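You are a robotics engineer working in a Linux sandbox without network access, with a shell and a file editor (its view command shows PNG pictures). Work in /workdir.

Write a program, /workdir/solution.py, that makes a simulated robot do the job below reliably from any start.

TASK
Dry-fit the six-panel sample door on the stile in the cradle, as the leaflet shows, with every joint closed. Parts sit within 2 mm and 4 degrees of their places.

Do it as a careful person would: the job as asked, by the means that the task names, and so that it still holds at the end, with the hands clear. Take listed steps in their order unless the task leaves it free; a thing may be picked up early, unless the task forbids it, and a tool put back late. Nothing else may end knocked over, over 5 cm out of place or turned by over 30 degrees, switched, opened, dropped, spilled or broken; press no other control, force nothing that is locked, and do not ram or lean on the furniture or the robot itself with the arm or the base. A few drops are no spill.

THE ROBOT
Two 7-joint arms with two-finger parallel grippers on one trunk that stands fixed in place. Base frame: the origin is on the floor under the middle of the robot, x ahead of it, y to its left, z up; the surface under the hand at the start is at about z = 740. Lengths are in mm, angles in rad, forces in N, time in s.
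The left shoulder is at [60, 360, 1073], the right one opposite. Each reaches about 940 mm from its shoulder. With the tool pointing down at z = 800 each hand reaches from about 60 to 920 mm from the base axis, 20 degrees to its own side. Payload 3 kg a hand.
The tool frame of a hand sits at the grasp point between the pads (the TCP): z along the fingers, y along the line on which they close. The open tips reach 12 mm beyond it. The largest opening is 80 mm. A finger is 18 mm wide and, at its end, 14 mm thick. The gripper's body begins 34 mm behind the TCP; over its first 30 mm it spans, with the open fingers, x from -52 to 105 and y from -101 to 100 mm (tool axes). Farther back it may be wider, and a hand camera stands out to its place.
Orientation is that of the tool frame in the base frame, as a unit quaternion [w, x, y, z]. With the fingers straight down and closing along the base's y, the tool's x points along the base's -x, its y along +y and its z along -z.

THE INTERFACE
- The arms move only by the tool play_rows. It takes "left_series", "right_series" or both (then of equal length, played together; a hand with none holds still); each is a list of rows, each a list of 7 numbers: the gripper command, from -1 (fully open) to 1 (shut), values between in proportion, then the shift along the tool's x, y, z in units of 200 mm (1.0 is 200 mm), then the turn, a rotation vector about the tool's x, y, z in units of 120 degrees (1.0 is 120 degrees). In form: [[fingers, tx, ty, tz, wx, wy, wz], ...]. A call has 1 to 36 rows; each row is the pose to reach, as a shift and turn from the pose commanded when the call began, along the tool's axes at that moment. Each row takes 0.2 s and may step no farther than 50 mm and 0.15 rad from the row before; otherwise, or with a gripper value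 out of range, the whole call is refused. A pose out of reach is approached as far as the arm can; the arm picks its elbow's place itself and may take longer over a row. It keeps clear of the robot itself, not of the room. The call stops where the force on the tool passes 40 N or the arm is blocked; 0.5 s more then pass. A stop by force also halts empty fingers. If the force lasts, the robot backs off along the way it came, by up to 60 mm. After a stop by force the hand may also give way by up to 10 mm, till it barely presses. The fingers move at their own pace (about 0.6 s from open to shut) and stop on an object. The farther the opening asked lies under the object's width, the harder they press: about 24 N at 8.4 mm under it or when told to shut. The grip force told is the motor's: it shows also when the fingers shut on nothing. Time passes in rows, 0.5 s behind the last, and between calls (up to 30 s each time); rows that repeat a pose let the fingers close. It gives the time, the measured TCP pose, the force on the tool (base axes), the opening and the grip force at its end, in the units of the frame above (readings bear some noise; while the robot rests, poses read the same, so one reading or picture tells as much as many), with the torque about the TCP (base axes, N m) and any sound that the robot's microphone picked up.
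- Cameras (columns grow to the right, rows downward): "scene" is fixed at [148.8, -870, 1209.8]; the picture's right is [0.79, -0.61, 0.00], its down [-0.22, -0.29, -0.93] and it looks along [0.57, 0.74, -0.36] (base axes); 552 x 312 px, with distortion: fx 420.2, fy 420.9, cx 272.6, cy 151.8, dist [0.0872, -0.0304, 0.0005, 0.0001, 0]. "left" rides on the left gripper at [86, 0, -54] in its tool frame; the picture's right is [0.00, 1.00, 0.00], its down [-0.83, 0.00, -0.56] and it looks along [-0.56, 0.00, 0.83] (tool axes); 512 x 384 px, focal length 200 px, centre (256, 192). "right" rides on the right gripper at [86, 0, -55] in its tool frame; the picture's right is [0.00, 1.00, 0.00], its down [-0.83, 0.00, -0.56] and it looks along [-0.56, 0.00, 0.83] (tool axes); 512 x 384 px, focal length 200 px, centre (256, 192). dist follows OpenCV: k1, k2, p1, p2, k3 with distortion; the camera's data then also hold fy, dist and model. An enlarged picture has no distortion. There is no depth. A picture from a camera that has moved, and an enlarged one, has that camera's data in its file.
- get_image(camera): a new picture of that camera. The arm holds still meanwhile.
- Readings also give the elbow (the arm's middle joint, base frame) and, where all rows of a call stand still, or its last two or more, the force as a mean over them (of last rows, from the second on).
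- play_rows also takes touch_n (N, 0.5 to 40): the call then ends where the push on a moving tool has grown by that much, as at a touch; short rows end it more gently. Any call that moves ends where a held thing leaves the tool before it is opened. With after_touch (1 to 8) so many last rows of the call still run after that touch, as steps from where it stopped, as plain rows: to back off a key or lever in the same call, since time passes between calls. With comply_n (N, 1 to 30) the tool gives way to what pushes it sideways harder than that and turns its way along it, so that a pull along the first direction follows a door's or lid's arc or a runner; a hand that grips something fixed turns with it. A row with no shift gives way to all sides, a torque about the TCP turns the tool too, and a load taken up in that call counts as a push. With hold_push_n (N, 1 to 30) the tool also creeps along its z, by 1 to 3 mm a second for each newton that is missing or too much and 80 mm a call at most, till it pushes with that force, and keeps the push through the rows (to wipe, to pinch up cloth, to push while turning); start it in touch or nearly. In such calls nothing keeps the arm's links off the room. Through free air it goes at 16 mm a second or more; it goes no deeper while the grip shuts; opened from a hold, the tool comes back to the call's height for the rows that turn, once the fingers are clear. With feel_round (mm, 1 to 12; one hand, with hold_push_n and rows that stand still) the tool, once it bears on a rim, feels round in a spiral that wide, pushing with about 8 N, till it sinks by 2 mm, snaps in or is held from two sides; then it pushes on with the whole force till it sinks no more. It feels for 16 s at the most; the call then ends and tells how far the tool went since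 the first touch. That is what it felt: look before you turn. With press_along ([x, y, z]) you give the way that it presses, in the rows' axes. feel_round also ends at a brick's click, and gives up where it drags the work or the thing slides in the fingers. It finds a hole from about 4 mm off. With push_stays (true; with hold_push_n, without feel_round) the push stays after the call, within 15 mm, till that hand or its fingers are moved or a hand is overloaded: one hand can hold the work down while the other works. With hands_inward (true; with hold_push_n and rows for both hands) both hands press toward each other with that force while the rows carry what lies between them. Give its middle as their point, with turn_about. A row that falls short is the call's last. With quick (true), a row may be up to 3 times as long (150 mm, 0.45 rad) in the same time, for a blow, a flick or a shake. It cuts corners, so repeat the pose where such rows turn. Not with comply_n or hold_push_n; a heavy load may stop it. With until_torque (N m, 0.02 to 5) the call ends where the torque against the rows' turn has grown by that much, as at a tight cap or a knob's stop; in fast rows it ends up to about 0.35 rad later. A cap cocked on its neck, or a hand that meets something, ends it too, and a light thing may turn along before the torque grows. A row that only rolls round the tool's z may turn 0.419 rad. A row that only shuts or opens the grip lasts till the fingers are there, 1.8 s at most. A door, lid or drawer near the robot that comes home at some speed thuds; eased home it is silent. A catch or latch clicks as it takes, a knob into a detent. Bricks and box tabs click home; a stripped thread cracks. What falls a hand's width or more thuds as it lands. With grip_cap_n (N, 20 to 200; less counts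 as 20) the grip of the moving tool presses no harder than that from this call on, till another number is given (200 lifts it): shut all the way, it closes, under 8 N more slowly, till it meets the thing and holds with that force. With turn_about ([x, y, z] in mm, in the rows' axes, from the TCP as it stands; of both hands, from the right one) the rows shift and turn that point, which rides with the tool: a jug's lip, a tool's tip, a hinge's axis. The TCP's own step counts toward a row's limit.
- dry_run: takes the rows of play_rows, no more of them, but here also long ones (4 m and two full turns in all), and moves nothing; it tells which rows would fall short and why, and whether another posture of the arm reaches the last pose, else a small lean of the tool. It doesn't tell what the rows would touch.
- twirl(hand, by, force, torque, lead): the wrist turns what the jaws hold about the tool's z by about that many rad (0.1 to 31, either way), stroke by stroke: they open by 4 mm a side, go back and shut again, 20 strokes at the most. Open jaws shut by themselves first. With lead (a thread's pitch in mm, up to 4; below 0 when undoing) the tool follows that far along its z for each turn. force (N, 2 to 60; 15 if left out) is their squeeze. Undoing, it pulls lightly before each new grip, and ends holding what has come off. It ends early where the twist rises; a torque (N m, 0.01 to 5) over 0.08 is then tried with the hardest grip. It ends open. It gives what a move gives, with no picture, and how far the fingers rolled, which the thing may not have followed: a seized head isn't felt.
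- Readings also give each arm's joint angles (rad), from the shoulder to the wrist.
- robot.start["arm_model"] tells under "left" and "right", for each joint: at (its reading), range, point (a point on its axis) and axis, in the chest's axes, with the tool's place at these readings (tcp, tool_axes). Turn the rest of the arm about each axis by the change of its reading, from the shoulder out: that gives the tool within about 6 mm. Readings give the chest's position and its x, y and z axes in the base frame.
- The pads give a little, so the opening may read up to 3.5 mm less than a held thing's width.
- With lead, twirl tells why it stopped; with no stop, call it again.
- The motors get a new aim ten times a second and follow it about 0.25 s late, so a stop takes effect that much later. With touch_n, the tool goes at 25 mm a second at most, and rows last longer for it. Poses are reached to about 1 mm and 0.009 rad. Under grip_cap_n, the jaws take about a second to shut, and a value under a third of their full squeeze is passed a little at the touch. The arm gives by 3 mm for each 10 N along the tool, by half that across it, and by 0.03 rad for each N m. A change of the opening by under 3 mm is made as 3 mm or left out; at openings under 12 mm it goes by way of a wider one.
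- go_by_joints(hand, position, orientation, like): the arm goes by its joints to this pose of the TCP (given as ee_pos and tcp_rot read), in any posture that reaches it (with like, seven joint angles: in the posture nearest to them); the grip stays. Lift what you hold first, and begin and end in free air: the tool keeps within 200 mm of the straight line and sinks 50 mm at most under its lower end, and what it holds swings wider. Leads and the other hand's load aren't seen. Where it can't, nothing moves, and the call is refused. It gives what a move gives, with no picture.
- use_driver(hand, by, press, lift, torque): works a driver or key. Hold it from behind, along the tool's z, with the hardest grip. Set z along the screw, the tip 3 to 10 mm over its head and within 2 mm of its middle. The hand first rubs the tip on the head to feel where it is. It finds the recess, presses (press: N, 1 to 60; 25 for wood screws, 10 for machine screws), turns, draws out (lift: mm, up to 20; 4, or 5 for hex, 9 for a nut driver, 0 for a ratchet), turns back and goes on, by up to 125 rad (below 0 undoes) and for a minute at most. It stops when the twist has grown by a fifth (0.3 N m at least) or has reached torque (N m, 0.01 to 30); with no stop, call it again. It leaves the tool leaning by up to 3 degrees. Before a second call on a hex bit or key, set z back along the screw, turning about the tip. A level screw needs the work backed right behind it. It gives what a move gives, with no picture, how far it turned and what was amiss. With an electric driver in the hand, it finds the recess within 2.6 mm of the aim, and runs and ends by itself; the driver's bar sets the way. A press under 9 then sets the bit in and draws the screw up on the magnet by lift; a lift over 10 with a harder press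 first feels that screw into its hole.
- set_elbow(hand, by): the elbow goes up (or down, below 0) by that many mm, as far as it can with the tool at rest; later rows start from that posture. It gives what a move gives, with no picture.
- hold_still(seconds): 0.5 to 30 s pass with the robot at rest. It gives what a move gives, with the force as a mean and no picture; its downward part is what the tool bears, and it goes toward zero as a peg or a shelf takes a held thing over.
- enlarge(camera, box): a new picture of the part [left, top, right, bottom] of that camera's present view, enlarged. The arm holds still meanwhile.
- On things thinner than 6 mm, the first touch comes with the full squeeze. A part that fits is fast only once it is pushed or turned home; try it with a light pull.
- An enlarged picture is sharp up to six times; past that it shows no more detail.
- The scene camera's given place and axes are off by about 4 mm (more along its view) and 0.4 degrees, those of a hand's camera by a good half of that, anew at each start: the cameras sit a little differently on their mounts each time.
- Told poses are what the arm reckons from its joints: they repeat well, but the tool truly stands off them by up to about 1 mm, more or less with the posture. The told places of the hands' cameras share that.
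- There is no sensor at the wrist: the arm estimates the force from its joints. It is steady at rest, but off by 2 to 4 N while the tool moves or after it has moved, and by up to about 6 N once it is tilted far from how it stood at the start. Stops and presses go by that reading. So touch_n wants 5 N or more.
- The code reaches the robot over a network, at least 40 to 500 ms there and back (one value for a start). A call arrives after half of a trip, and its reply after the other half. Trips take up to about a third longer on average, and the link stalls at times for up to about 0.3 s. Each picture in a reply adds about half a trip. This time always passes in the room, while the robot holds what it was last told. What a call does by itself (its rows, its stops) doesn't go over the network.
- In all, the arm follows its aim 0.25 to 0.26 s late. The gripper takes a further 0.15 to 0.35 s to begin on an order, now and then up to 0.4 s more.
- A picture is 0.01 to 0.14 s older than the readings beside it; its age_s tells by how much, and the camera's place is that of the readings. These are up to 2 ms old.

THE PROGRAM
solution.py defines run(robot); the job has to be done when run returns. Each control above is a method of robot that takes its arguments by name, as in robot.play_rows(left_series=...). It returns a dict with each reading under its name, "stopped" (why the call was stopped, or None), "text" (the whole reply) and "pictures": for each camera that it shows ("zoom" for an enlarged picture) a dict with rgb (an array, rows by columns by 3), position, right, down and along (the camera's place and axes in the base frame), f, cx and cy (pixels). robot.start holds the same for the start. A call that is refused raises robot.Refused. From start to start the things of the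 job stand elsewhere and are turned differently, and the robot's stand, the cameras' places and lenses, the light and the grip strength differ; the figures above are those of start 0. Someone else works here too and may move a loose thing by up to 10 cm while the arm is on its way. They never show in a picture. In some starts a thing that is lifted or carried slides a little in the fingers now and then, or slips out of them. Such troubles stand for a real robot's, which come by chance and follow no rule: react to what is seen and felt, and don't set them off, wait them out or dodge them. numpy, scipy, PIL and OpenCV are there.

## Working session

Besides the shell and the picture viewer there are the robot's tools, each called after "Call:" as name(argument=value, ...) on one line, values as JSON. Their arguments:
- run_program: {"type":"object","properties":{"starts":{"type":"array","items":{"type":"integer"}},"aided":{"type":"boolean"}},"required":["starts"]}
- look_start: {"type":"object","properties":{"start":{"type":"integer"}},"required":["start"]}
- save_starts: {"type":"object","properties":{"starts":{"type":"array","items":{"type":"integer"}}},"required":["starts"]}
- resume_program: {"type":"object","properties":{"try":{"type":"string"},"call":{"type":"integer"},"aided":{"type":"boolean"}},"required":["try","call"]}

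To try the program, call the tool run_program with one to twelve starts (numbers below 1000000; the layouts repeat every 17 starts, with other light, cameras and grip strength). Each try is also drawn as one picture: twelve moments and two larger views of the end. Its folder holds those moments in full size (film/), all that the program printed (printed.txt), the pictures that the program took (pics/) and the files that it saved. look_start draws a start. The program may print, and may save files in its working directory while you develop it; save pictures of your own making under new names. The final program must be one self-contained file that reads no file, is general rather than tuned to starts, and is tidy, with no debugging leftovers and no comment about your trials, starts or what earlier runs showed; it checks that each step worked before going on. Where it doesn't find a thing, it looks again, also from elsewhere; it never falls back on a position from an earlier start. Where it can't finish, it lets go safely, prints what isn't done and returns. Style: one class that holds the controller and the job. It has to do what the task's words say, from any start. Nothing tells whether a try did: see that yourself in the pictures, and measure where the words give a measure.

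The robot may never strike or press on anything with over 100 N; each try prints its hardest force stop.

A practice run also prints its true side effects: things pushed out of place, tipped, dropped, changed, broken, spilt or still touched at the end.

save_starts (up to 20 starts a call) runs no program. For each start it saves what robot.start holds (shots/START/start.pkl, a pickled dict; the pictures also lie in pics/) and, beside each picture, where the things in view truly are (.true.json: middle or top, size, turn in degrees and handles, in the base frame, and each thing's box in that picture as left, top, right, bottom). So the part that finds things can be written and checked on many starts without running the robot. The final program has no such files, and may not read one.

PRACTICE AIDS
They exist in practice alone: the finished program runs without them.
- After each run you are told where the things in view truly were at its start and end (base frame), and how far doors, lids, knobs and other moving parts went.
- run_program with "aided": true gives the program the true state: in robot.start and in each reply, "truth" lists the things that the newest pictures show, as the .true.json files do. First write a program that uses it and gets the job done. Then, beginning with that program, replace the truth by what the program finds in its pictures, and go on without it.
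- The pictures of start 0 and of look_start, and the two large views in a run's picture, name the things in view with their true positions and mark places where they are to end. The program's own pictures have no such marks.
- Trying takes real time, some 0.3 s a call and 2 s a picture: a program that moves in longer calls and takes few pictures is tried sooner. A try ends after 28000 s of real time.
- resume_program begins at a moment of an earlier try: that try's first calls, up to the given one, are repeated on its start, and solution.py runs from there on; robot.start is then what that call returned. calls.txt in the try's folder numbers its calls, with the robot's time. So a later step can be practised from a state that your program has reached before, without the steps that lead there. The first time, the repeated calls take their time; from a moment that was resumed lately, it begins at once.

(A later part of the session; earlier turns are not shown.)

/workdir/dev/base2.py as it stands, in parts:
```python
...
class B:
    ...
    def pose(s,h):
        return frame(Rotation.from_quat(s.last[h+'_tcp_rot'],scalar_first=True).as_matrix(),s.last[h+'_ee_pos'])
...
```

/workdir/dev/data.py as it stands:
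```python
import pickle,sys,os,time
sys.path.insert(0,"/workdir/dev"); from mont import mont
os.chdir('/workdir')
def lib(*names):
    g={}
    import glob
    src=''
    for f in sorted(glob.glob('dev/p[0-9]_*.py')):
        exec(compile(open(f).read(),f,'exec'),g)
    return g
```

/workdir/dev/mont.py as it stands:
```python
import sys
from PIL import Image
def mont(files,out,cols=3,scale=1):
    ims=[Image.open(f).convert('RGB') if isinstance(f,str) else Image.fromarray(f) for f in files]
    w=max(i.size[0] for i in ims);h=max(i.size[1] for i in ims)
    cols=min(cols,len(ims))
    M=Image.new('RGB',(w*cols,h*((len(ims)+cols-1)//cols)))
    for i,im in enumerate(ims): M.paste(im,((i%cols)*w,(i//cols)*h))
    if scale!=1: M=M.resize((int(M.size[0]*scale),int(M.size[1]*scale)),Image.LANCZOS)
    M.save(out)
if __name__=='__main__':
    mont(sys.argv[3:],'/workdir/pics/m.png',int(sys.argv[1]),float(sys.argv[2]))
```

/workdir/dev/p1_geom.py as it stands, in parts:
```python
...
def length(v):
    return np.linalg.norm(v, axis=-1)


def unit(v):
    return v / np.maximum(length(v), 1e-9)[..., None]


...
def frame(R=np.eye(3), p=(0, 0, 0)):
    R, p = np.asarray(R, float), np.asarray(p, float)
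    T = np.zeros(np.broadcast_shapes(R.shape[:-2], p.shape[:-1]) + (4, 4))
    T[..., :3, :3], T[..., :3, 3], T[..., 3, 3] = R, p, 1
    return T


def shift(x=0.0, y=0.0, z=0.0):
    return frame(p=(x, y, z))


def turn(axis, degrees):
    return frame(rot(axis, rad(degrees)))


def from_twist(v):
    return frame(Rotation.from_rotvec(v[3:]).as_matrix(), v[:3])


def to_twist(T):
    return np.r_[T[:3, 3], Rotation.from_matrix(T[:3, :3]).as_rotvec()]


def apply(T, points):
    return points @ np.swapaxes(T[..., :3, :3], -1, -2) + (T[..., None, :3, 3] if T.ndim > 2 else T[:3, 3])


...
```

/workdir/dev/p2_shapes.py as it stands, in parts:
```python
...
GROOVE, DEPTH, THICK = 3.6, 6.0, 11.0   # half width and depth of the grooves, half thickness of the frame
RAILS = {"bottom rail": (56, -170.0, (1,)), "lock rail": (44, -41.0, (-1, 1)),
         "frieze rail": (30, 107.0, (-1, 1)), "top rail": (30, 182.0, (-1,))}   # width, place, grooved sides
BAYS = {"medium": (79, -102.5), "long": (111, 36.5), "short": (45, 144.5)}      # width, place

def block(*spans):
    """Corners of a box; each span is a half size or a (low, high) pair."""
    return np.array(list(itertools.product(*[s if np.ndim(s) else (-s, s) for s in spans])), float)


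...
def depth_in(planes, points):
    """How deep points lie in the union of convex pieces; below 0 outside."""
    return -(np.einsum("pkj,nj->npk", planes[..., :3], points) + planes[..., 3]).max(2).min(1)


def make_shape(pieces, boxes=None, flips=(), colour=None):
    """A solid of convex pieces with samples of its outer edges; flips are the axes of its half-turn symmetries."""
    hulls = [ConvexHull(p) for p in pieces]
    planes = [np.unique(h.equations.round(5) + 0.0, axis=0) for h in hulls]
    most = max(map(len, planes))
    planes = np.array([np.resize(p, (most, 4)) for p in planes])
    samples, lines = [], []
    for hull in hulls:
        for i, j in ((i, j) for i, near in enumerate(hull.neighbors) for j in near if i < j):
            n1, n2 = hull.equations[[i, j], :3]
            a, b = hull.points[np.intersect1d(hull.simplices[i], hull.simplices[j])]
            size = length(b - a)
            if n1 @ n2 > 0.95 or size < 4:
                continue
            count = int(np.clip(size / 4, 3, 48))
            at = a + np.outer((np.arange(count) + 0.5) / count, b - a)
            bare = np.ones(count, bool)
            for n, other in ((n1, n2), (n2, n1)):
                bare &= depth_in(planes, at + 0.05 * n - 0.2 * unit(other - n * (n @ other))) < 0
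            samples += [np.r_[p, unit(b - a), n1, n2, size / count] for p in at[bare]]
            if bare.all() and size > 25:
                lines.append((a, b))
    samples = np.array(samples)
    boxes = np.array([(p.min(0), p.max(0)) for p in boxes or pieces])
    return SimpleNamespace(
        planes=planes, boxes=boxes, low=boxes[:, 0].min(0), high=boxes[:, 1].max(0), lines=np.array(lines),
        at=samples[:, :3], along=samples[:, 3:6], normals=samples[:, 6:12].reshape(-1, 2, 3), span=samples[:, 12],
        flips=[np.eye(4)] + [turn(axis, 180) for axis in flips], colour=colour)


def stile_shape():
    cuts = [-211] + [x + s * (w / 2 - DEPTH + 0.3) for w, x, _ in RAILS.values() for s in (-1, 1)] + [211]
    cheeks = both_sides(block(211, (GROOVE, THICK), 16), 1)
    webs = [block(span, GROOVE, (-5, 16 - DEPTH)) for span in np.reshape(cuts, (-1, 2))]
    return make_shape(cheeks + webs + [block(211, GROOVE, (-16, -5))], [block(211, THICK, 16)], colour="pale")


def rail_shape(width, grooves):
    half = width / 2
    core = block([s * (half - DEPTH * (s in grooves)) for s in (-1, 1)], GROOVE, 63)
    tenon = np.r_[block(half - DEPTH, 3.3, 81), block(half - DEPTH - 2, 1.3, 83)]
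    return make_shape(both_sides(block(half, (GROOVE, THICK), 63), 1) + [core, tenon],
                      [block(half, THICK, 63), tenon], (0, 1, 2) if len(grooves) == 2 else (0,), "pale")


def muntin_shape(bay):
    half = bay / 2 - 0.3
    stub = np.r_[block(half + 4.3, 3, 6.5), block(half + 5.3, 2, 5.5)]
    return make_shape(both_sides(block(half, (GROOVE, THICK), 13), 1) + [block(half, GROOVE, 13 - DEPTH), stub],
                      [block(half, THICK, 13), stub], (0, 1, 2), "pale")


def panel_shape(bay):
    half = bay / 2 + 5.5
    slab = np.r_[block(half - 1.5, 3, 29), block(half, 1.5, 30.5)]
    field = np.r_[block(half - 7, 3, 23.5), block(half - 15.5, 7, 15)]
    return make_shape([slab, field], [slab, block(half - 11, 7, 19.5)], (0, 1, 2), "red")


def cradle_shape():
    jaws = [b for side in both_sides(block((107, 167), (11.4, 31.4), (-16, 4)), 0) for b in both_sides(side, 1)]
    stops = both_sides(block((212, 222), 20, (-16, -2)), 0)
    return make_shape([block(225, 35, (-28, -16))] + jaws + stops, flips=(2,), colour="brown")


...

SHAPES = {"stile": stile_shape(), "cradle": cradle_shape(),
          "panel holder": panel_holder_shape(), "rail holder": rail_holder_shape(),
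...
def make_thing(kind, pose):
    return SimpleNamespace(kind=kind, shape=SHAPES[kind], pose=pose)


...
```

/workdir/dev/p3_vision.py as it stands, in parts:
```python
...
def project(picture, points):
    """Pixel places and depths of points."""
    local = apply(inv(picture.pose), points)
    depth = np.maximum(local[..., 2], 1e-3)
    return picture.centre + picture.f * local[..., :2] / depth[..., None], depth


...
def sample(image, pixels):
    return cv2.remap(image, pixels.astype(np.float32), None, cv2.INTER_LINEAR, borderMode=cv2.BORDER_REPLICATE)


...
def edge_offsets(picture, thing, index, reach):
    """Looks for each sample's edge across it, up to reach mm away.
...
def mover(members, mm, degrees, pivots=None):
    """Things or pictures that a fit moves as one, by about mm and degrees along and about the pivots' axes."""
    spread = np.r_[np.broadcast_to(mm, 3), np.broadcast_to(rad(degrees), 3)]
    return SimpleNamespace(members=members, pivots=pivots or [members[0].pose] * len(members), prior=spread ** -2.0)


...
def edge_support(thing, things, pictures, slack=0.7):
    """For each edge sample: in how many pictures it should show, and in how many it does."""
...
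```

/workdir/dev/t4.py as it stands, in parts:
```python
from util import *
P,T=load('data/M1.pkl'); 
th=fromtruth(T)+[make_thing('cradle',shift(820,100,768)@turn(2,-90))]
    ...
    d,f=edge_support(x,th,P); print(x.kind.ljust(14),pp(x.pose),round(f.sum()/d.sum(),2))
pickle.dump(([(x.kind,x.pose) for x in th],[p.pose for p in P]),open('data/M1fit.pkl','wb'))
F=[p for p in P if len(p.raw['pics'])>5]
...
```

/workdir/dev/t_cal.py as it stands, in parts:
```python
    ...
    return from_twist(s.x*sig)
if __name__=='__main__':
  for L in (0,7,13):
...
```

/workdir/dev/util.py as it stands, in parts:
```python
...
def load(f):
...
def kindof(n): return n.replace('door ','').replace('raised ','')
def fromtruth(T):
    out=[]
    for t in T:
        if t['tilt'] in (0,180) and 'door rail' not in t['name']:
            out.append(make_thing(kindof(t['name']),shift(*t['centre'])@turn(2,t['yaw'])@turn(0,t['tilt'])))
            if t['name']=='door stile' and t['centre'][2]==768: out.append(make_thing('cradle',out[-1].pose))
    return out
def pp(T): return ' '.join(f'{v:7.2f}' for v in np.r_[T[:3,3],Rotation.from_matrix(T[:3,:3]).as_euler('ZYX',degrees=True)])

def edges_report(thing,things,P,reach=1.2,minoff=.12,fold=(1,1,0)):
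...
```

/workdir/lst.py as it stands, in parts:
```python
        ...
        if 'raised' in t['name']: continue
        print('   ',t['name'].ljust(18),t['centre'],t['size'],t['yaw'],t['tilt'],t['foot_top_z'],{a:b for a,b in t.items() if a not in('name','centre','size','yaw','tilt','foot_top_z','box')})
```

View /workdir/pics/b.png

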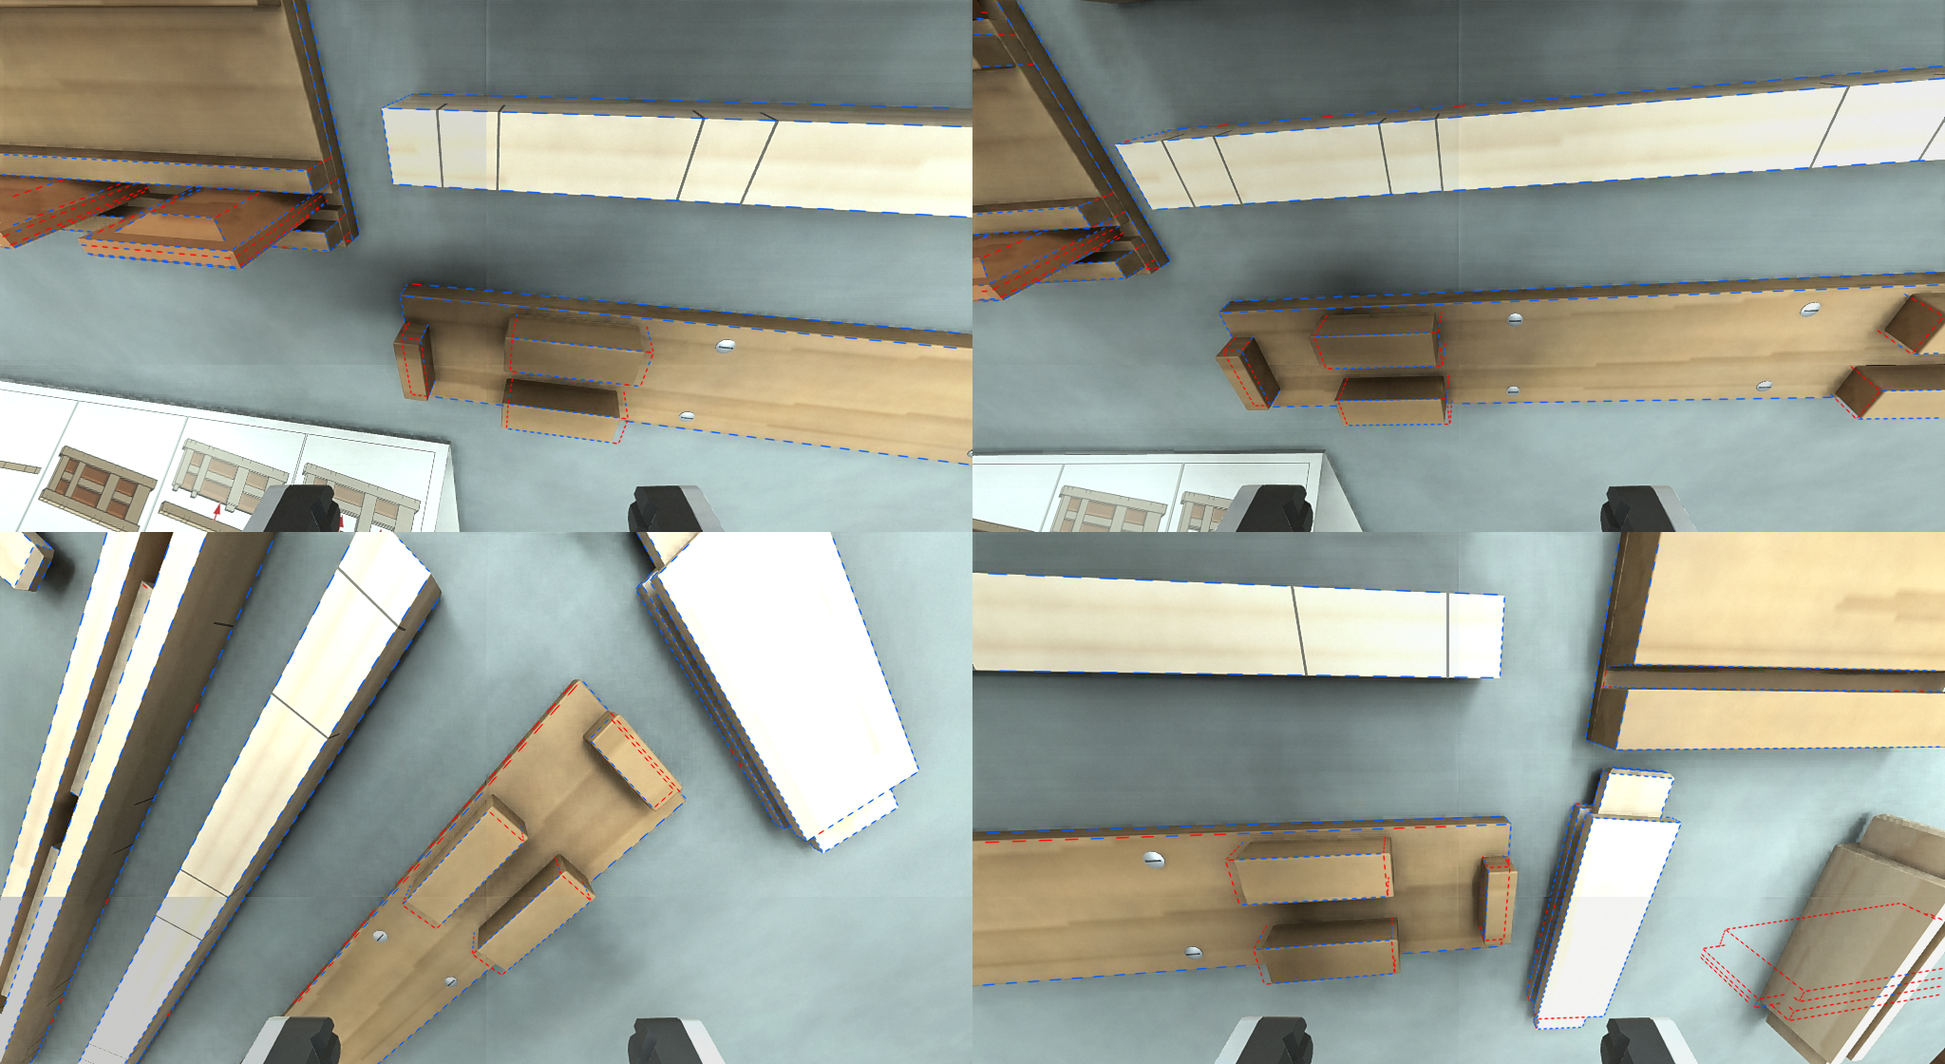

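View /workdir/pics/a.png

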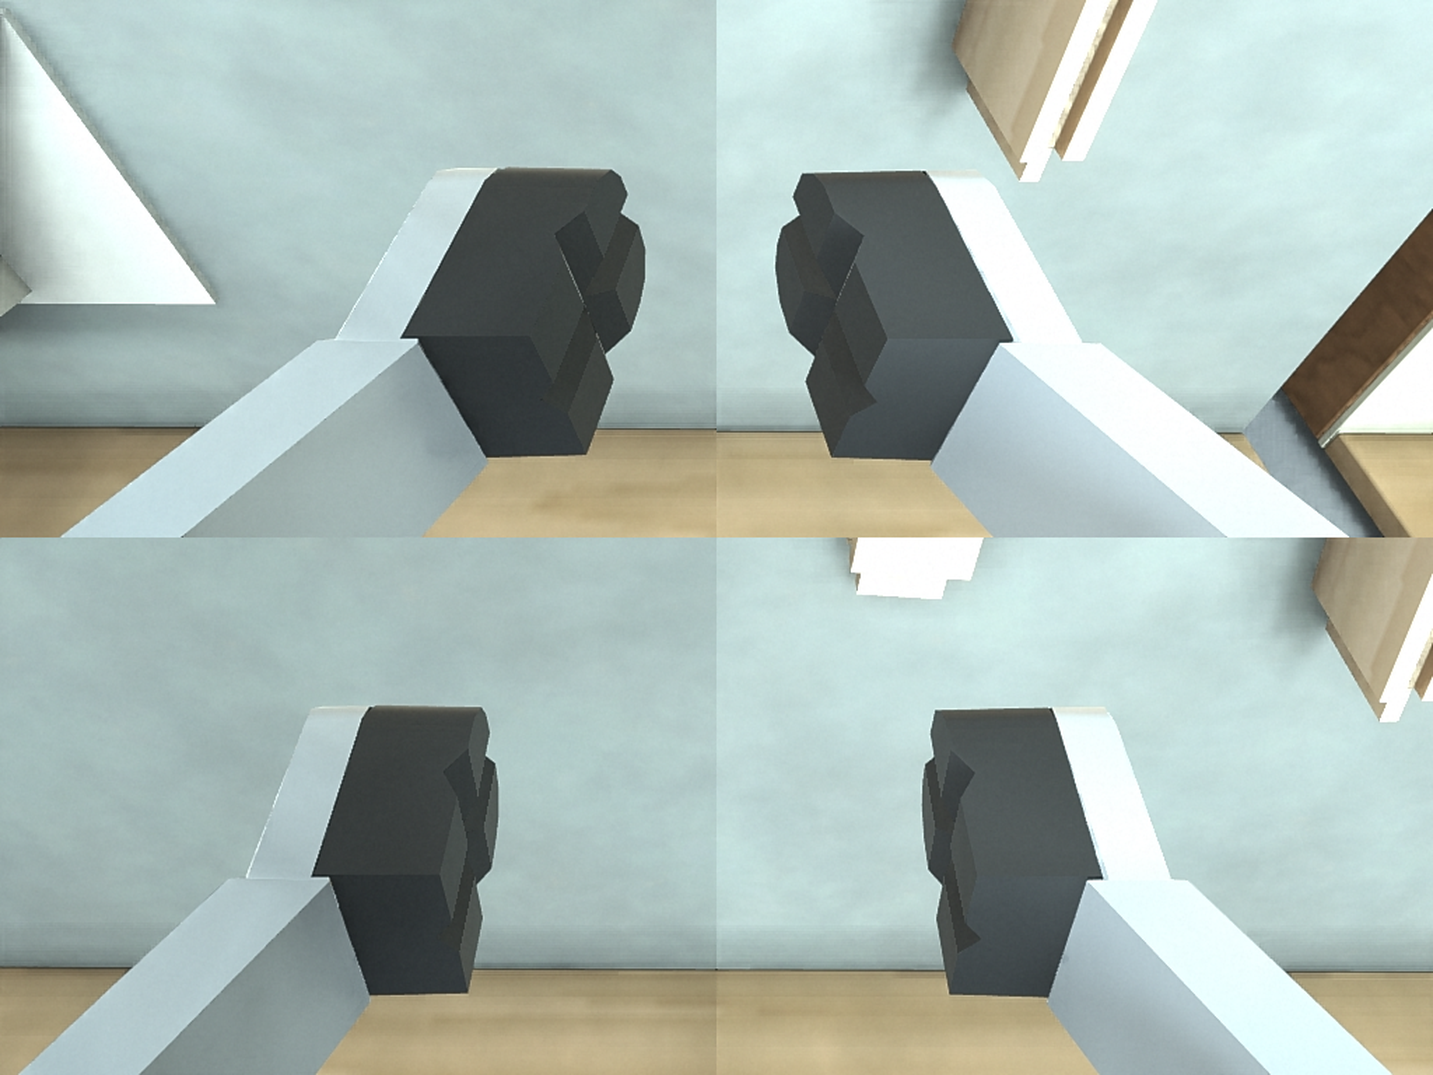

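```bash
cd /workdir; cat > dev/t5.py <<'E'
from util import *
P,T=load('data/M1.pkl'); K,C=pickle.load(open('data/M1fit.pkl','rb'))
for p,c in zip(P,C): p.pose=c
L=[p for p in P if p.hand=='left']
D=np.mean([to_twist(inv(p.tool)@p.pose@inv(p.told)@p.tool) for p in L],0)
F=[p for p in L if len(p.raw['pics'])>5]
V=[(F[0],5,-1,(0,0)),(F[0],8,1,(717,0)),(F[2],6,-1,(0,538)),(F[2],7,1,(717,538))]
def ray(k,u):
    p,i,s,o=V[k]; w=p.raw['pics'][i]; M=from_twist(D)@inv(p.tool)@p.told
    u=(np.array(u)-o+.5)/1.4; d=M[:3,:3]@np.r_[(u-(w['cx'],w['cy']))/w['f'],1]
    return M[:3,3]*(1,s,1)-(0,p.raw['gap']/2,0),unit(d*(1,s,1))
pts=dict(A=[(500,168),(926,171),(371,707),(1052,709)],B=[(402,337),(1012,339),(312,875),(1102,877)],C=[(528,336),(887,338),(440,875),(974,876)],D=[(486,457),(932,460),(370,994),(1050,996)],E=[(587,454),(833,457),(468,992),(950,993)],F=[(335,341),(1081,343),(247,879),(1170,880)],F2=[(317,340),(1100,343),(229,878),(1189,880)],G=[(418,341),(1001,343),(329,878),(1089,880)],W=[(440,170),(992,178),(311,709),(1110,712)])
for n,us in pts.items():
    R=[ray(k,u) for k,u in enumerate(us)]; A=[np.eye(3)-np.outer(d,d) for o,d in R]
    x=np.linalg.solve(sum(A),sum(a@o for a,(o,d) in zip(A,R))); print(n,x,[round(length(a@(x-o)),2) for a,(o,d) in zip(A,R)])
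lines=dict(out=[((317,340),(62,537)),((1100,343),(1341,537)),((229,878),(22,1075)),((1189,880),(1390,1075))],mid=[((418,341),(182,537)),((1001,343),(1227,537)),((329,878),(137,1075)),((1089,880),(1272,1075))],low=[((486,457),(425,537)),((932,462),(987,537)),((370,996),(324,1075)),((1049,998),(1091,1075))])
for n,ls in lines.items():
    N=[];b=[]
    for k,(u,v) in enumerate(ls):
        o,d=ray(k,u); e=ray(k,v)[1]; m=unit(np.cross(d,e)); N.append(m); b.append(m@o)
    N=np.array(N); print(n,[np.linalg.lstsq(N[:,:2],b-N[:,2]*z)[0] for z in (-7,-15,-25)])
th=[make_thing(*k) for k in K]; x=th[14]; x.pose=shift(870,540,768)@turn(2,95)@turn(1,90)
for f in x.shape.flips+[turn(2,180)]:
    y=make_thing(x.kind,x.pose@f); fit([mover([y],2,2)],[y],th[:14]+[y],P); d,s=edge_support(y,th[:14],P); print(pp(y.pose),s.sum()/d.sum())
th[14]=y
th[13].pose=shift(819.5,99.8,767.8)@turn(2,-90)
for i in (13,): edges_report(th[i],th,P,3.5,.3)
for i in (1,4,7,3,6,9,15,16,17): edges_report(th[i],th,P,1,.2,(1,1,1))
edges_report(th[10],th,P,2,.15,(0,1,0))
E
cd dev; python3 t5.py
```

```text
A [8.61 9.19 9.54] [np.float64(0.14), np.float64(0.16), np.float64(0.3), np.float64(0.28)]
B [ 9.59  9.03 -6.31] [np.float64(0.43), np.float64(0.5), np.float64(0.55), np.float64(0.47)]
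C [10.32 -0.58 -6.69] [np.float64(0.4), np.float64(0.47), np.float64(0.54), np.float64(0.47)]
D [-7.59  7.89 -6.44] [np.float64(0.38), np.float64(0.42), np.float64(0.38), np.float64(0.33)]
E [-7.76 -0.18 -6.14] [np.float64(0.3), np.float64(0.35), np.float64(0.45), np.float64(0.41)]
F [ 9.69 13.8  -6.66] [np.float64(0.38), np.float64(0.41), np.float64(0.42), np.float64(0.38)]
F2 [ 9.69 15.18 -6.62] [np.float64(0.35), np.float64(0.39), np.float64(0.39), np.float64(0.35)]
G [ 9.61  7.86 -6.59] [np.float64(0.3), np.float64(0.32), np.float64(0.39), np.float64(0.35)]
W [ 9.68 13.69  8.34] [np.float64(0.13), np.float64(0.29), np.float64(0.4), np.float64(0.35)]
out [array([ 9.36, 15.73]), array([ 9.91, 20.35]), array([10.59, 26.12])]
mid [array([9.22, 8.45]), array([ 9.8 , 13.04]), array([10.52, 18.79])]
low [array([-7.47,  7.9 ]), array([-6.94, 10.33]), array([-6.29, 13.36])]
 869.73  540.13  767.68  123.36   89.80   28.15 0.023091558086562363
 869.73  540.13  767.68  123.36   89.80 -151.85 0.023091558086562363
 870.11  540.20  767.55   -8.14  -89.52  -76.96 0.027105615647500084
   cradle z [107.   11.4   0. ] -> [2.17 0.16 0.  ] 202
   cradle z [107.   31.4   0. ] -> [ 1.9  -0.05  0.  ] 240
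   cradle z [167.   11.4   0. ] -> [ 1.67 -0.21 -0.  ] 241
   cradle z [167.   31.4   0. ] -> [1.97 0.18 0.  ] 224
   cradle z [212.  20.   0.] -> [-0.33 -0.31 -0.  ] 221
   cradle z [222.  20.   0.] -> [ 1.91 -0.25  0.  ] 134
   cradle z [225.  35.   0.] -> [-0.04  0.45  0.  ] 176
   cradle y [107.   0.   4.] -> [ 1.39  0.   -0.04] 255
   cradle y [167.   0.   4.] -> [ 2.78 -0.   -0.32] 296
   cradle y [212.   0.  -2.] -> [-0.05 -0.    2.65] 331
   cradle y [222.   0.  -2.] -> [ 0.82 -0.   -0.96] 269
   cradle y [225.   0. -28.] -> [-0.26  0.    0.3 ] 223
   cradle y [225.   0. -16.] -> [ 0.36  0.   -0.3 ] 509
   cradle x [ 0. 20. -2.] -> [-0.   -0.02  1.94] 169
   cradle x [ 0.  31.4  4. ] -> [ 0.    0.39 -0.26] 1376
   cradle x [  0.  35. -28.] -> [-0.    0.5   0.35] 1271
   cradle x [  0.  35. -16.] -> [ 0.    0.77 -0.28] 2212
   medium panel z [43.5  3.   0. ] -> [ 0.64 -0.01  0.  ] 370
   medium panel z [45.   1.5  0. ] -> [0.05 0.69 0.  ] 189
   medium panel x [ 8.8 -6.7 -5.7] -> [-0.15 -0.02  0.14] 48
   medium panel x [ 9.4 -9.1 -5.1] -> [-0.13  0.15  0.2 ] 39
   medium panel x [ 0.  7. 15.] -> [-0.    0.03 -0.34] 352
   long panel z [59.5  3.   0. ] -> [0.49 0.08 0.  ] 326
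   long panel z [61.   1.5  0. ] -> [0.07 0.59 0.  ] 123
   long panel x [ 0.  7. 15.] -> [-0.    0.01 -0.43] 579
   short panel z [12.5  7.   0. ] -> [-0.19  0.13 -0.  ] 80
   short panel z [26.5  3.   0. ] -> [ 0.44  0.08 -0.  ] 213
   short panel z [28.   1.5  0. ] -> [-0.18  0.54 -0.  ] 104
   short panel x [-1.1 -0.7  1.4] -> [-0.2   0.05  0.22] 42
   short panel x [-0.5 -3.1  2. ] -> [-0.23  0.05  0.26] 38
   short panel x [ 0.   1.5 30.5] -> [-0.    0.05  0.25] 248
   short panel x [ 0.  7. 15.] -> [-0.    0.02 -0.53] 118
   medium muntin z [43.5  3.   0. ] -> [ 0.28 -0.    0.  ] 41
   medium muntin z [44.5  2.   0. ] -> [-0.19  0.75 -0.  ] 33
   medium muntin y [43.5  0.   6.5] -> [ 0.54  0.   -0.05] 36
   medium muntin y [44.5  0.   5.5] -> [-0.15 -0.    0.42] 67
   medium muntin x [0.  3.  6.5] -> [-0.   -0.05 -0.2 ] 34
   long muntin z [55.2  3.6  0. ] -> [ 0.18  0.12 -0.  ] 23
   long muntin z [55.2 11.   0. ] -> [ 0.24 -0.1  -0.  ] 114
   long muntin z [59.5  3.   0. ] -> [0.29 0.17 0.  ] 33
   long muntin z [60.5  2.   0. ] -> [ 0.02  0.85 -0.  ] 35
   long muntin y [55.2  0.  13. ] -> [ 0.22  0.   -0.04] 122
   long muntin y [59.5  0.   6.5] -> [ 0.76 -0.   -0.33] 32
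   long muntin y [60.5  0.   5.5] -> [0.05 0.   0.52] 58
   long muntin x [0.  3.  6.5] -> [-0.    0.04 -0.38] 39
   short muntin z [22.2  3.6  0. ] -> [0.18 0.12 0.  ] 35
   short muntin z [22.2 11.   0. ] -> [ 0.16 -0.14 -0.  ] 184
   short muntin z [26.5  3.   0. ] -> [ 0.52  0.09 -0.  ] 46
   short muntin z [27.5  2.   0. ] -> [-0.02  0.89 -0.  ] 32
   short muntin y [22.2  0.  13. ] -> [ 0.2   0.   -0.08] 215
   short muntin y [26.5  0.   6.5] -> [ 0.69 -0.   -0.18] 39
   short muntin y [27.5  0.   5.5] -> [ 0.02 -0.    0.37] 83
   short muntin x [0.  3.  6.5] -> [-0.    0.01 -0.38] 48
   lock rail y [16.  0. 81.] -> [-0.02  0.    0.23] 66
   lock rail x [ 0.   3.3 81. ] -> [-0.    0.17  0.24] 233
   lock rail x [ 0.   3.6 63. ] -> [ 0.    0.34 -0.07] 48
   frieze rail y [ 9.  0. 81.] -> [-0.   -0.    0.22] 47
   frieze rail x [ 0.   3.3 81. ] -> [-0.    0.18  0.35] 80
   frieze rail x [ 0.   3.6 63. ] -> [ 0.    0.36 -0.06] 45
   top rail z [15.   3.6  0. ] -> [-0.34 -0.11  0.  ] 314
   top rail y [ 9.  0. 81.] -> [ 0.03 -0.    0.42] 26
   top rail x [ 0.   3.3 81. ] -> [-0.    0.01  0.6 ] 24
   stile z [-211.     3.6    0. ] -> [-0.19  0.01 -0.  ] 12
   stile z [211.    3.6   0. ] -> [-0.07  0.18  0.  ] 30
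   stile y [-211.    0.  -16.] -> [ 0.07 -0.   -0.17] 44
   stile y [-211.    0.   10.] -> [-0.08  0.   -0.15] 40
   stile y [-192.3    0.    10. ] -> [-0.78 -0.   -0.23] 21
   stile y [-147.7    0.    10. ] -> [-0.88  0.   -0.01] 24
   stile y [-24.7   0.   10. ] -> [ 0.15  0.   -0.15] 33
   stile y [97.7  0.  10. ] -> [0.94 0.   0.03] 42
   stile y [116.3   0.   10. ] -> [0.9  0.   0.09] 46
   stile y [172.7   0.   10. ] -> [1.66 0.   0.03] 25
   stile y [191.3   0.   10. ] -> [ 1.63  0.   -0.25] 21
```

```bash
cd /workdir; python3 - <<'E'
s=open('dev/p2_shapes.py').read()
s=s.replace('(56, -170.0,','(56, -171.0,').replace('(30, 107.0,','(30, 108.0,').replace('(30, 182.0,','(30, 184.0,')
s=s.replace('(79, -102.5), "long": (111, 36.5), "short": (45, 144.5)}   ','(80, -103.0), "long": (112, 37.0), "short": (46, 146.0)}   ')
s=s.replace('block(half - DEPTH, 3.3, 81), block(half - DEPTH - 2, 1.3, 83)','block(half - DEPTH, 3.3, 81.4), block(half - DEPTH - 1.6, 1.7, 83)')
s=s.replace("half = bay / 2 - 0.3\n    stub = np.r_[block(half + 4.3, 3, 6.5), block(half + 5.3, 2, 5.5)]","half = bay / 2 - 0.55\n    stub = block(half + 5, 3, 6.2)")
s=s.replace("half = bay / 2 + 5.5\n    slab = np.r_[block(half - 1.5, 3, 29), block(half, 1.5, 30.5)]","half = bay / 2 + 5\n    slab = np.r_[block(half, 3, 29), block(half, 1.5, 30.5)]").replace("block(half - 15.5, 7, 15)","block(half - 15.7, 7, 14.6)")
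s=s.replace("block((107, 167), (11.4, 31.4), (-16, 4))","block((109, 169), (11.4, 31.5), (-16, 4))").replace("block((212, 222), 20, (-16, -2))","block((211.6, 223.6), 20, (-16, 2))").replace("block(225, 35,","block(225, 35.5,")
open('dev/p2_shapes.py','w').write(s)
s=open('dev/t5.py').read()
s=s.replace("return M[:3,3]*(1,s,1)","return (M[:3,3]+(0,DY,0))*(1,s,1)").replace("def ray","DY=float(sys.argv[1])\ndef ray").replace("[round(length(a@(x-o)),2) for a,(o,d) in zip(A,R)]","np.array([a@(x-o) for a,(o,d) in zip(A,R)])[:,1]")
s=s.replace("x.pose=shift(870,540,768)@turn(2,95)@turn(1,90)","x.pose=shift(870,540,768)@turn(2,int(sys.argv[2]))@turn(1,90)")
s=s.replace("for i in (13,)","fit([mover([th[13]],1,1)],[th[13]],th,P); print(pp(th[13].pose))\nfor i in (13,)").replace("(1,4,7,3,6,9,15,16,17)","(1,4,7,3,6,9)").replace("3.5,.3","2.5,.3")
open('dev/t5.py','w').write(s)
E
cd dev; python3 t5.py .45 5;  python3 mont.py 3 1.2 ../runs/008_start7/{mun_end,pan_end,pan_top}.png
```

```text
A [8.44 9.27 9.67] [ 0.22 -0.24  0.15 -0.13]
B [ 9.32  9.16 -6.14] [-0.05  0.06 -0.08  0.07]
C [10.07 -0.48 -6.53] [-0.02  0.02 -0.07  0.06]
D [-7.86  7.99 -6.31] [ 0.02 -0.02  0.09 -0.09]
E [-8.03 -0.1  -6.01] [ 0.09 -0.1   0.02 -0.01]
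F [ 9.45 13.94 -6.52] [-0.   -0.    0.03 -0.03]
F2 [ 9.47 15.31 -6.49] [ 0.02 -0.02  0.05 -0.05]
G [ 9.4   7.96 -6.47] [ 0.09 -0.09  0.06 -0.06]
W [ 9.52 13.78  8.46] [ 0.39 -0.4   0.06 -0.06]
out [array([ 9.09, 16.  ]), array([ 9.63, 20.61]), array([10.32, 26.38])]
mid [array([8.91, 8.72]), array([ 9.49, 13.32]), array([10.21, 19.06])]
low [array([-7.91,  8.15]), array([-7.38, 10.58]), array([-6.73, 13.61])]
 869.68  539.56  767.20 -171.04   89.92 -174.60 0.8568780708680891
 869.68  539.56  767.20 -171.19   89.92    5.24 0.856823910364365
 869.68  539.56  767.21  114.67  -89.91   68.89 0.8524038853458545
 819.22   99.76  767.76  -89.97   -0.08    0.52
   cradle z [109.   11.4   0. ] -> [1.04 0.14 0.  ] 268
   cradle z [109.   31.5   0. ] -> [ 0.75 -0.14  0.  ] 313
   cradle z [169.   11.4   0. ] -> [0.61 0.29 0.  ] 279
   cradle z [169.   31.5   0. ] -> [ 0.68 -0.08 -0.  ] 278
   cradle z [211.6  20.    0. ] -> [-0.07 -0.35 -0.  ] 278
   cradle z [223.6  20.    0. ] -> [ 1.13 -0.59  0.  ] 203
   cradle y [109.   0.   4.] -> [ 0.98  0.   -0.51] 369
   cradle y [169.   0.   4.] -> [ 0.79  0.   -0.3 ] 406
   cradle y [211.6   0.    2. ] -> [ 0.12 -0.   -0.42] 446
   cradle y [223.6   0.    2. ] -> [ 1.2   0.   -0.28] 425
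   cradle y [225.   0. -28.] -> [-0.29  0.    0.22] 217
   cradle y [225.   0. -16.] -> [ 0.1   0.   -0.43] 435
   cradle x [  0.   35.5 -28. ] -> [-0.    0.18  0.94] 1248
   medium panel x [ 8.6 -3.9 -6.6] -> [-0.17  0.04  0.19] 55
   medium panel x [ 9.1 -6.3 -6.1] -> [-0.18  0.02  0.19] 48
   medium panel x [ 9.6 -8.7 -5.5] -> [-0.14  0.16  0.21] 39
   long panel z [61.  3.  0.] -> [-0.2   0.03  0.  ] 379
   short panel z [12.3  7.   0. ] -> [-0.24  0.16 -0.  ] 81
   short panel z [28.  3.  0.] -> [-0.38  0.09  0.  ] 240
   short panel x [-0.9 -0.4  1.1] -> [-0.24  0.11  0.29] 42
   short panel x [ 0.   1.5 30.5] -> [-0.    0.05  0.25] 248
   long muntin y [55.4  0.   7. ] -> [-0.23  0.    0.09] 15
   stile z [-211.     3.6    0. ] -> [-0.19  0.01 -0.  ] 12
   stile z [211.    3.6   0. ] -> [-0.07  0.18  0.  ] 30
   stile y [-211.    0.  -16.] -> [ 0.07 -0.   -0.17] 44
   stile y [-211.    0.   10.] -> [-0.08  0.   -0.15] 40
   stile y [-193.3    0.    10. ] -> [-0.12 -0.   -0.14] 27
   stile y [-24.7   0.   10. ] -> [ 0.15  0.   -0.15] 33
```

View /workdir/pics/m.png

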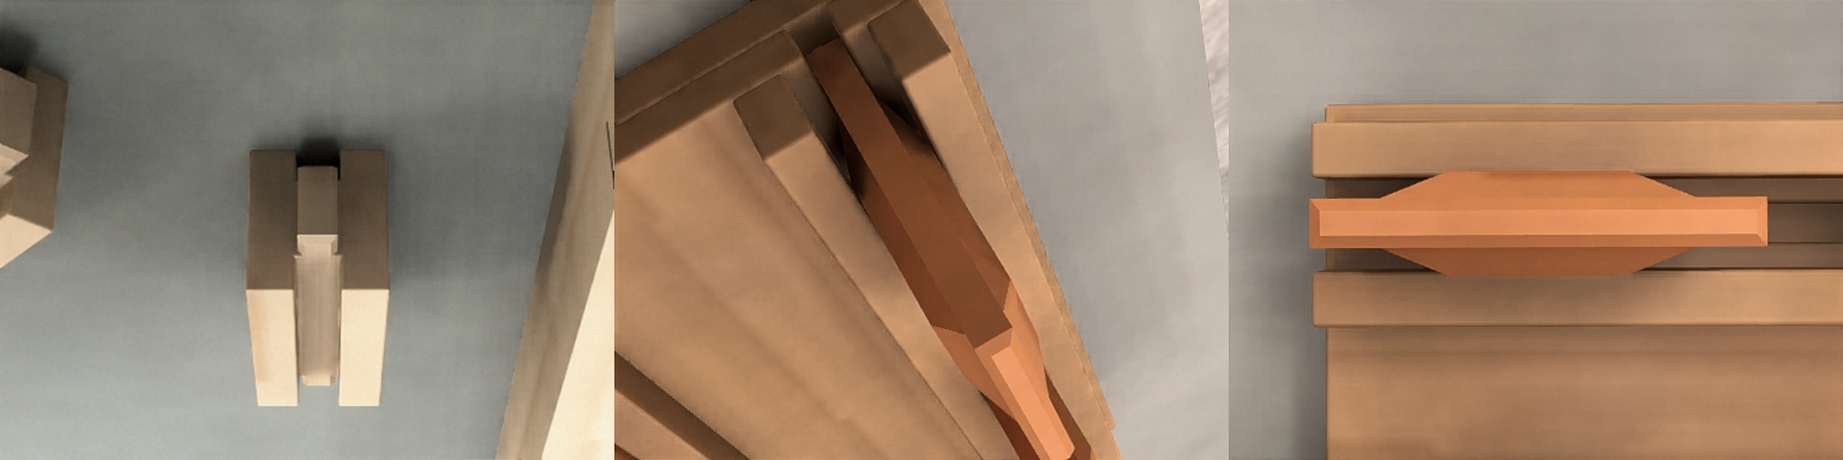

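```bash
cd /workdir; python3 - <<'E'
s=open('dev/p2_shapes.py').read()
s=s.replace("stub = block(half + 5, 3, 6.2)","stub = np.r_[block(half + 5, 3, 6), block(half + 4, 2, 7)]")
s=s.replace("block(half, 1.5, 30.5)]","block(half - 1.5, 1.5, 30.5)]").replace("half = bay / 2 + 5\n","half = bay / 2 + 4.9\n")
s=s.replace("block((109, 169), (11.4, 31.5), (-16, 4))","block((110, 170), (11.5, 31.5), (-16, 3.8))").replace("block((211.6, 223.6), 20, (-16, 2))","block((211.6, 224.8), 19.7, (-16, 1.8))")
s=s.replace('''def make_shape(pieces, boxes=None, flips=(), colour=None):
    """A solid of convex pieces with samples of its outer edges; flips are the axes of its half-turn symmetries."""''','''def along_line(a, b, n1, n2):
    """Samples of an edge: place, direction, the normals on both sides and the length each stands for."""
    count = int(np.clip(length(b - a) / 4, 3, 48))
    return np.array([np.r_[a + (k + 0.5) / count * (b - a), unit(b - a), n1, n2, length(b - a) / count]
                     for k in range(count)])


def make_shape(pieces, boxes=None, flips=(), colour=None, marks=()):
    """A solid of convex pieces with samples of its outer edges.

    flips are the axes of its half-turn symmetries, marks further lines on it (two ends and a normal).
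    """''')
a=s.index('    samples, lines = [], []'); b=s.index('    boxes = np.array([(p.min(0)')
s=s[:a]+'''    samples, lines = [along_line(a, b, n, n) for a, b, n in np.array(marks, float)], []
    for hull in hulls:
        for i, j in ((i, j) for i, near in enumerate(hull.neighbors) for j in near if i < j):
            n1, n2 = hull.equations[[i, j], :3]
            a, b = hull.points[np.intersect1d(hull.simplices[i], hull.simplices[j])]
            if n1 @ n2 > 0.95 or length(b - a) < 4:
                continue
            line = along_line(a, b, n1, n2)
            bare = np.all([depth_in(planes, line[:, :3] + 0.05 * n - 0.2 * unit(other - n * (n @ other))) < 0
                           for n, other in ((n1, n2), (n2, n1))], 0)
            samples.append(line[bare])
            if bare.all() and length(b - a) > 25:
                lines.append((a, b))
    samples = np.concatenate(samples)
'''+s[b:]
s=s.replace('''    return make_shape(cheeks + webs + [block(211, GROOVE, (-16, -5))], [block(211, THICK, 16)], colour="pale")''','''    pencil = [((x, -THICK, -16), (x, THICK, -16), -UP) for x in cuts[1:-1]]
    pencil += [((x, s * THICK, z), (x, s * THICK, z + 6), (0, s, 0)) for x in cuts[1:-1] for s in (-1, 1) for z in (-16, 10)]
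    return make_shape(cheeks + webs + [block(211, GROOVE, (-16, -5))], [block(211, THICK, 16)], (2,)[:0], "pale", pencil)''').replace('(2,)[:0]','()')
s=s.replace('SHAPES = {"stile"','''def finger_shape():
    """The edges of a finger that its own camera sees, from the middle of the pad's face."""
    lines = [((7.75, 9.25, 10.55), (8.6, 9.15, -5.25)), ((-8.6, 8, -5.4), (-8.7, 0, -5.15)),
             ((8.7, 7.96, -5.55), (-8.55, 8, -5.4)), ((8.75, 13.9, -5.6), (8.8, 13.8, 8)),
             ((8.4, 16, -6.1), (9.6, 26.4, -24.1)), ((8.2, 8.7, -6.1), (9.5, 19.06, -24.1)),
             ((-8.6, 8.15, -6.1), (-7.4, 13.6, -24.1)), ((7.75, 1, 10.55), (7.75, 9, 10.55))]
    return make_shape([block(1, (4, 5), 1)], marks=[(a, b, (1, 0, 0)) for a, b in lines])


SHAPES = {"finger": finger_shape(), "stile"''')
open('dev/p2_shapes.py','w').write(s)
E
cat > dev/p5_find.py <<'E'


# ---------------------------------------------------------------- finding things

def camera_mount(pictures, gap):
    """The camera's pose in the tool frame, from where the fingers stand in its pictures."""
    mount = inv(pictures[0].tool) @ pictures[0].pose
    views = [SimpleNamespace(**{**vars(p), "pose": mount, "screens": []}) for p in pictures]
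    fingers = [make_thing("finger", side @ shift(y=gap / 2)) for side in (np.eye(4), MIRROR["left"])]
    points = np.concatenate([apply(f.pose, f.shape.at) for f in fingers])
    lasting = np.median([np.minimum(length(np.concatenate(p.slopes, 2)), 0.1) for p in pictures], 0)
    errors = np.array(list(itertools.product(np.arange(-6, 6.1, 0.5), repeat=3)))
    match = sample(cv2.GaussianBlur(lasting, (0, 0), 1), project(views[0], points - errors[:, None])[0]).mean(1)
    for view in views:
        view.pose = frame(p=errors[match.argmax()]) @ mount
    fit([mover(views, 2, 0.2, [np.eye(4)] * len(views))], fingers, [], views, (0.8, 0.6, 0.5, 0.4, 0.4))
    return views[0].pose
E
cat > dev/t6.py <<'E'
from util import *
def alltruth(T,P):
    th=fromtruth(T)
    for t in T:
        if 'door rail' in t['name'] and t['foot_top_z'][1]-t['foot_top_z'][0]==22: th.append(make_thing(kindof(t['name']),shift(*t['centre'])@turn(2,t['yaw'])@turn(0,90)))
    return th
if __name__=='__main__':
  H=np.zeros((len(SHAPES['finger'].at),2)); R=[]
  for L in ['M1']+[f'L{k}' for k in (0,2,3,4,6,7,8,10,12,14)]:
    P,T=load(f'data/{L}.pkl'); P=[p for p in P if p.raw.get('gap',80)>79]; th=alltruth(T,P); M={}
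    for h in HANDS:
        ps=[p for p in P if p.hand==h]; M[h]=camera_mount(ps[:8],80.1)
        for p in ps: p.pose=p.tool@M[h]
        v=[SimpleNamespace(**{**vars(p),'pose':M[h]}) for p in ps[:8]]
        for side in (np.eye(4),MIRROR['left']):
            f=make_thing('finger',side@shift(y=40.05))
            for p in v:
                o,s,sc,pull=edge_offsets(p,f,np.arange(len(H)),.6); w=np.clip(s/.05-.2,0,1)
                sg=np.sign((pull@f.pose[:3,:3])@(.1,1,.7)); H+=np.c_[w*o/sc*sg,w]
    mounts=lambda mm,d:[mover(ps,mm,d,[p.tool for p in ps]) for ps in ([p for p in P if p.hand==h] for h in HANDS)]
    fit(mounts(1,.3)+[mover([x],1,1) for x in th]+[mover([p],.4,.04,[p.tool]) for p in P],th,th,P,(4,3,2,2,1.2,.8,.8,.6))
    for h in HANDS:
        ps=[p for p in P if p.hand==h]; k=[1,1,1,57.3,57.3,57.3]
        D=np.array([to_twist(inv(p.tool)@p.pose@inv(M[h])) for p in ps])*k; R.append(D.mean(0)); print(L,h[0],to_twist(M[h]@inv(inv(ps[0].tool)@ps[0].told))*k,D.mean(0))
  print(np.mean(R,0),np.std(R,0)); print((H[:,0]/H[:,1]).round(2),H[:,1].round())
E
cd dev; python3 t6.py
```

```text
M1 l [ 2.07  0.61  2.38  0.1   0.18 -0.04] [ 0.67  0.02 -0.88 -0.01  0.11  0.  ]
M1 r [ 0.28  0.79 -0.71  0.03  0.05  0.01] [ 0.48  0.07 -0.35 -0.01 -0.27 -0.02]
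L0 l [-2.58  2.1   1.03  0.04  0.16  0.05] [ 0.4   0.07 -0.36 -0.06 -0.01 -0.12]
L0 r [-1.12  0.44  2.33  0.09  0.15 -0.01] [-1.23 -0.95 -0.31  0.09  0.23 -0.11]
L2 l [ 1.86  0.01  0.07 -0.11  0.09  0.07] [ 0.6  -0.72  0.09 -0.11 -0.08 -0.17]
L2 r [-2.82 -0.15  0.62 -0.07  0.03 -0.02] [ 0.36 -0.22  0.25 -0.06 -0.33 -0.17]
L3 l [-3.88  0.07  1.4   0.    0.18  0.05] [ 0.44 -0.26  0.05 -0.09 -0.07 -0.07]
L3 r [-1.72  3.67 -0.84  0.04  0.03 -0.03] [ 0.37  0.06 -0.65 -0.03 -0.06 -0.08]Traceback (most recent call last):
  File "/workdir/dev/t6.py", line 10, in <module>
    P,T=load(f'data/{L}.pkl'); P=[p for p in P if p.raw.get('gap',80)>79]; th=alltruth(T,P); M={}
                                                                              ~~~~~~~~^^^^^
  File "/workdir/dev/t6.py", line 3, in alltruth
    th=fromtruth(T)
  File "/workdir/dev/util.py", line 36, in fromtruth
    out.append(make_thing(kindof(t['name']),shift(*t['centre'])@turn(2,t['yaw'])@turn(0,t['tilt'])))
               ~~~~~~~~~~^^^^^^^^^^^^^^^^^^^^^^^^^^^^^^^^^^^^^^^^^^^^^^^^^^^^^^^^^^^^^^^^^^^^^^^^^^
  File "dev/p2_shapes.py", line 124, in make_thing
    return SimpleNamespace(kind=kind, shape=SHAPES[kind], pose=pose)
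                                            ~~~~~~^^^^^^
KeyError: 'leaflet'
```

```bash
cd /workdir/dev; sed -i "s/if t\['tilt'\] in (0,180) and 'door rail' not in t\['name'\]:/if t['tilt'] in (0,180) and 'door rail' not in t['name'] and t['name']!='leaflet':/" util.py; python3 t6.py | tail -20; python3 - <<'E'
from util import *
for L in range(17):
    T={(t['name'],tuple(t['centre'])):t for v in pickle.load(open(f'data/L{L}.pkl','rb')) for t in v['truth']}
    print(L,[(t['centre'],t['size'],t['yaw'],t['tilt']) for t in T.values() if not any(k in t['name'] for k in ('door','muntin','panel','holder'))])
E
```

```text
L2 r [-2.82 -0.15  0.62 -0.07  0.03 -0.02] [ 0.36 -0.22  0.25 -0.06 -0.33 -0.17]
L3 l [-3.88  0.07  1.4   0.    0.18  0.05] [ 0.44 -0.26  0.05 -0.09 -0.07 -0.07]
L3 r [-1.72  3.67 -0.84  0.04  0.03 -0.03] [ 0.37  0.06 -0.65 -0.03 -0.06 -0.08]
L4 l [-1.29 -1.22 -0.6  -0.06  0.14  0.05] [ 0.99 -0.37 -1.15 -0.12 -0.13 -0.17]
L4 r [ 0.25  1.22 -0.02  0.01  0.12 -0.01] [ 0.38  0.09  0.12  0.13 -0.11  0.07]
L6 l [-0.95  0.88 -0.44 -0.13  0.12  0.05] [ 0.78  0.11 -0.67 -0.09 -0.13 -0.18]
L6 r [ 0.81  0.6   1.01  0.16  0.17 -0.07] [ 0.53  0.17 -0.28  0.09 -0.    0.09]
L7 l [-5.02  1.38  4.9  -0.07  0.18 -0.01] [ 0.57 -0.13 -0.68 -0.11 -0.11 -0.18]
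L7 r [-5.05 -0.97  1.13 -0.1  -0.01  0.04] [ 0.32  0.11  0.39  0.08 -0.21  0.07]
L8 l [-4.19  1.3   3.31 -0.31  0.17  0.2 ] [ 0.67  0.13 -0.59 -0.06  0.07  0.02]
L8 r [ 0.5  -0.79 -3.4  -0.07  0.06  0.02] [ 0.22  0.03 -0.01  0.01 -0.17  0.04]
L10 l [ 0.77 -1.49 -2.7   0.1   0.14  0.01] [ 0.9  -0.45 -1.04  0.09 -0.16 -0.3 ]
L10 r [-0.78 -0.34 -0.75 -0.12  0.01  0.02] [ 0.46  0.09 -0.18 -0.06 -0.13  0.  ]
L12 l [ 0.35 -0.37 -3.3   0.2   0.1  -0.02] [ 0.49 -0.33 -0.03 -0.01 -0.18 -0.11]
L12 r [ 0.56 -2.02 -0.66  0.28 -0.02 -0.14] [ 0.   -0.49 -0.9  -0.01 -0.03  0.1 ]
L14 l [-4.43 -0.58  1.    0.03  0.09  0.04] [ 0.56 -0.1  -0.99 -0.08 -0.17 -0.22]
L14 r [-0.78 -0.88 -2.1   0.08  0.2  -0.06] [ 0.73  0.25 -0.51  0.13  0.03  0.04]
[ 0.44 -0.13 -0.39 -0.01 -0.09 -0.07] [0.42 0.31 0.44 0.08 0.12 0.11]
[ 0.28  0.17  0.05 -0.03 -0.03 -0.03 -0.09 -0.07 -0.05 -0.03  0.03  0.03  0.02  0.02  0.05  0.1   0.16  0.1  -0.09 -0.05 -0.03 -0.01 -0.27 -0.16  0.32 -0.05
 -0.05 -0.16 -0.12 -0.07] [266. 266. 267. 257. 253. 256. 267. 267. 266. 266. 216. 211. 222. 229. 231. 233. 233. 243. 241. 242. 254. 261. 237. 231. 226.  48.  36. 267. 267. 266.]
0 []
1 []
2 []
3 []
4 [([1009.0, -144.0, 873.0], [420.0, 193.0, 265.0], -95.0, 0)]
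5 []
6 []
7 []
8 [([1009.0, -270.0, 873.0], [420.0, 193.0, 265.0], -90.0, 0)]
9 []
10 []
11 []
12 [([1009.0, -270.0, 873.0], [420.0, 193.0, 265.0], -90.0, 0)]
13 []
14 []
15 []
16 [([1009.0, -220.0, 873.0], [420.0, 193.0, 265.0], -90.0, 0)]
```

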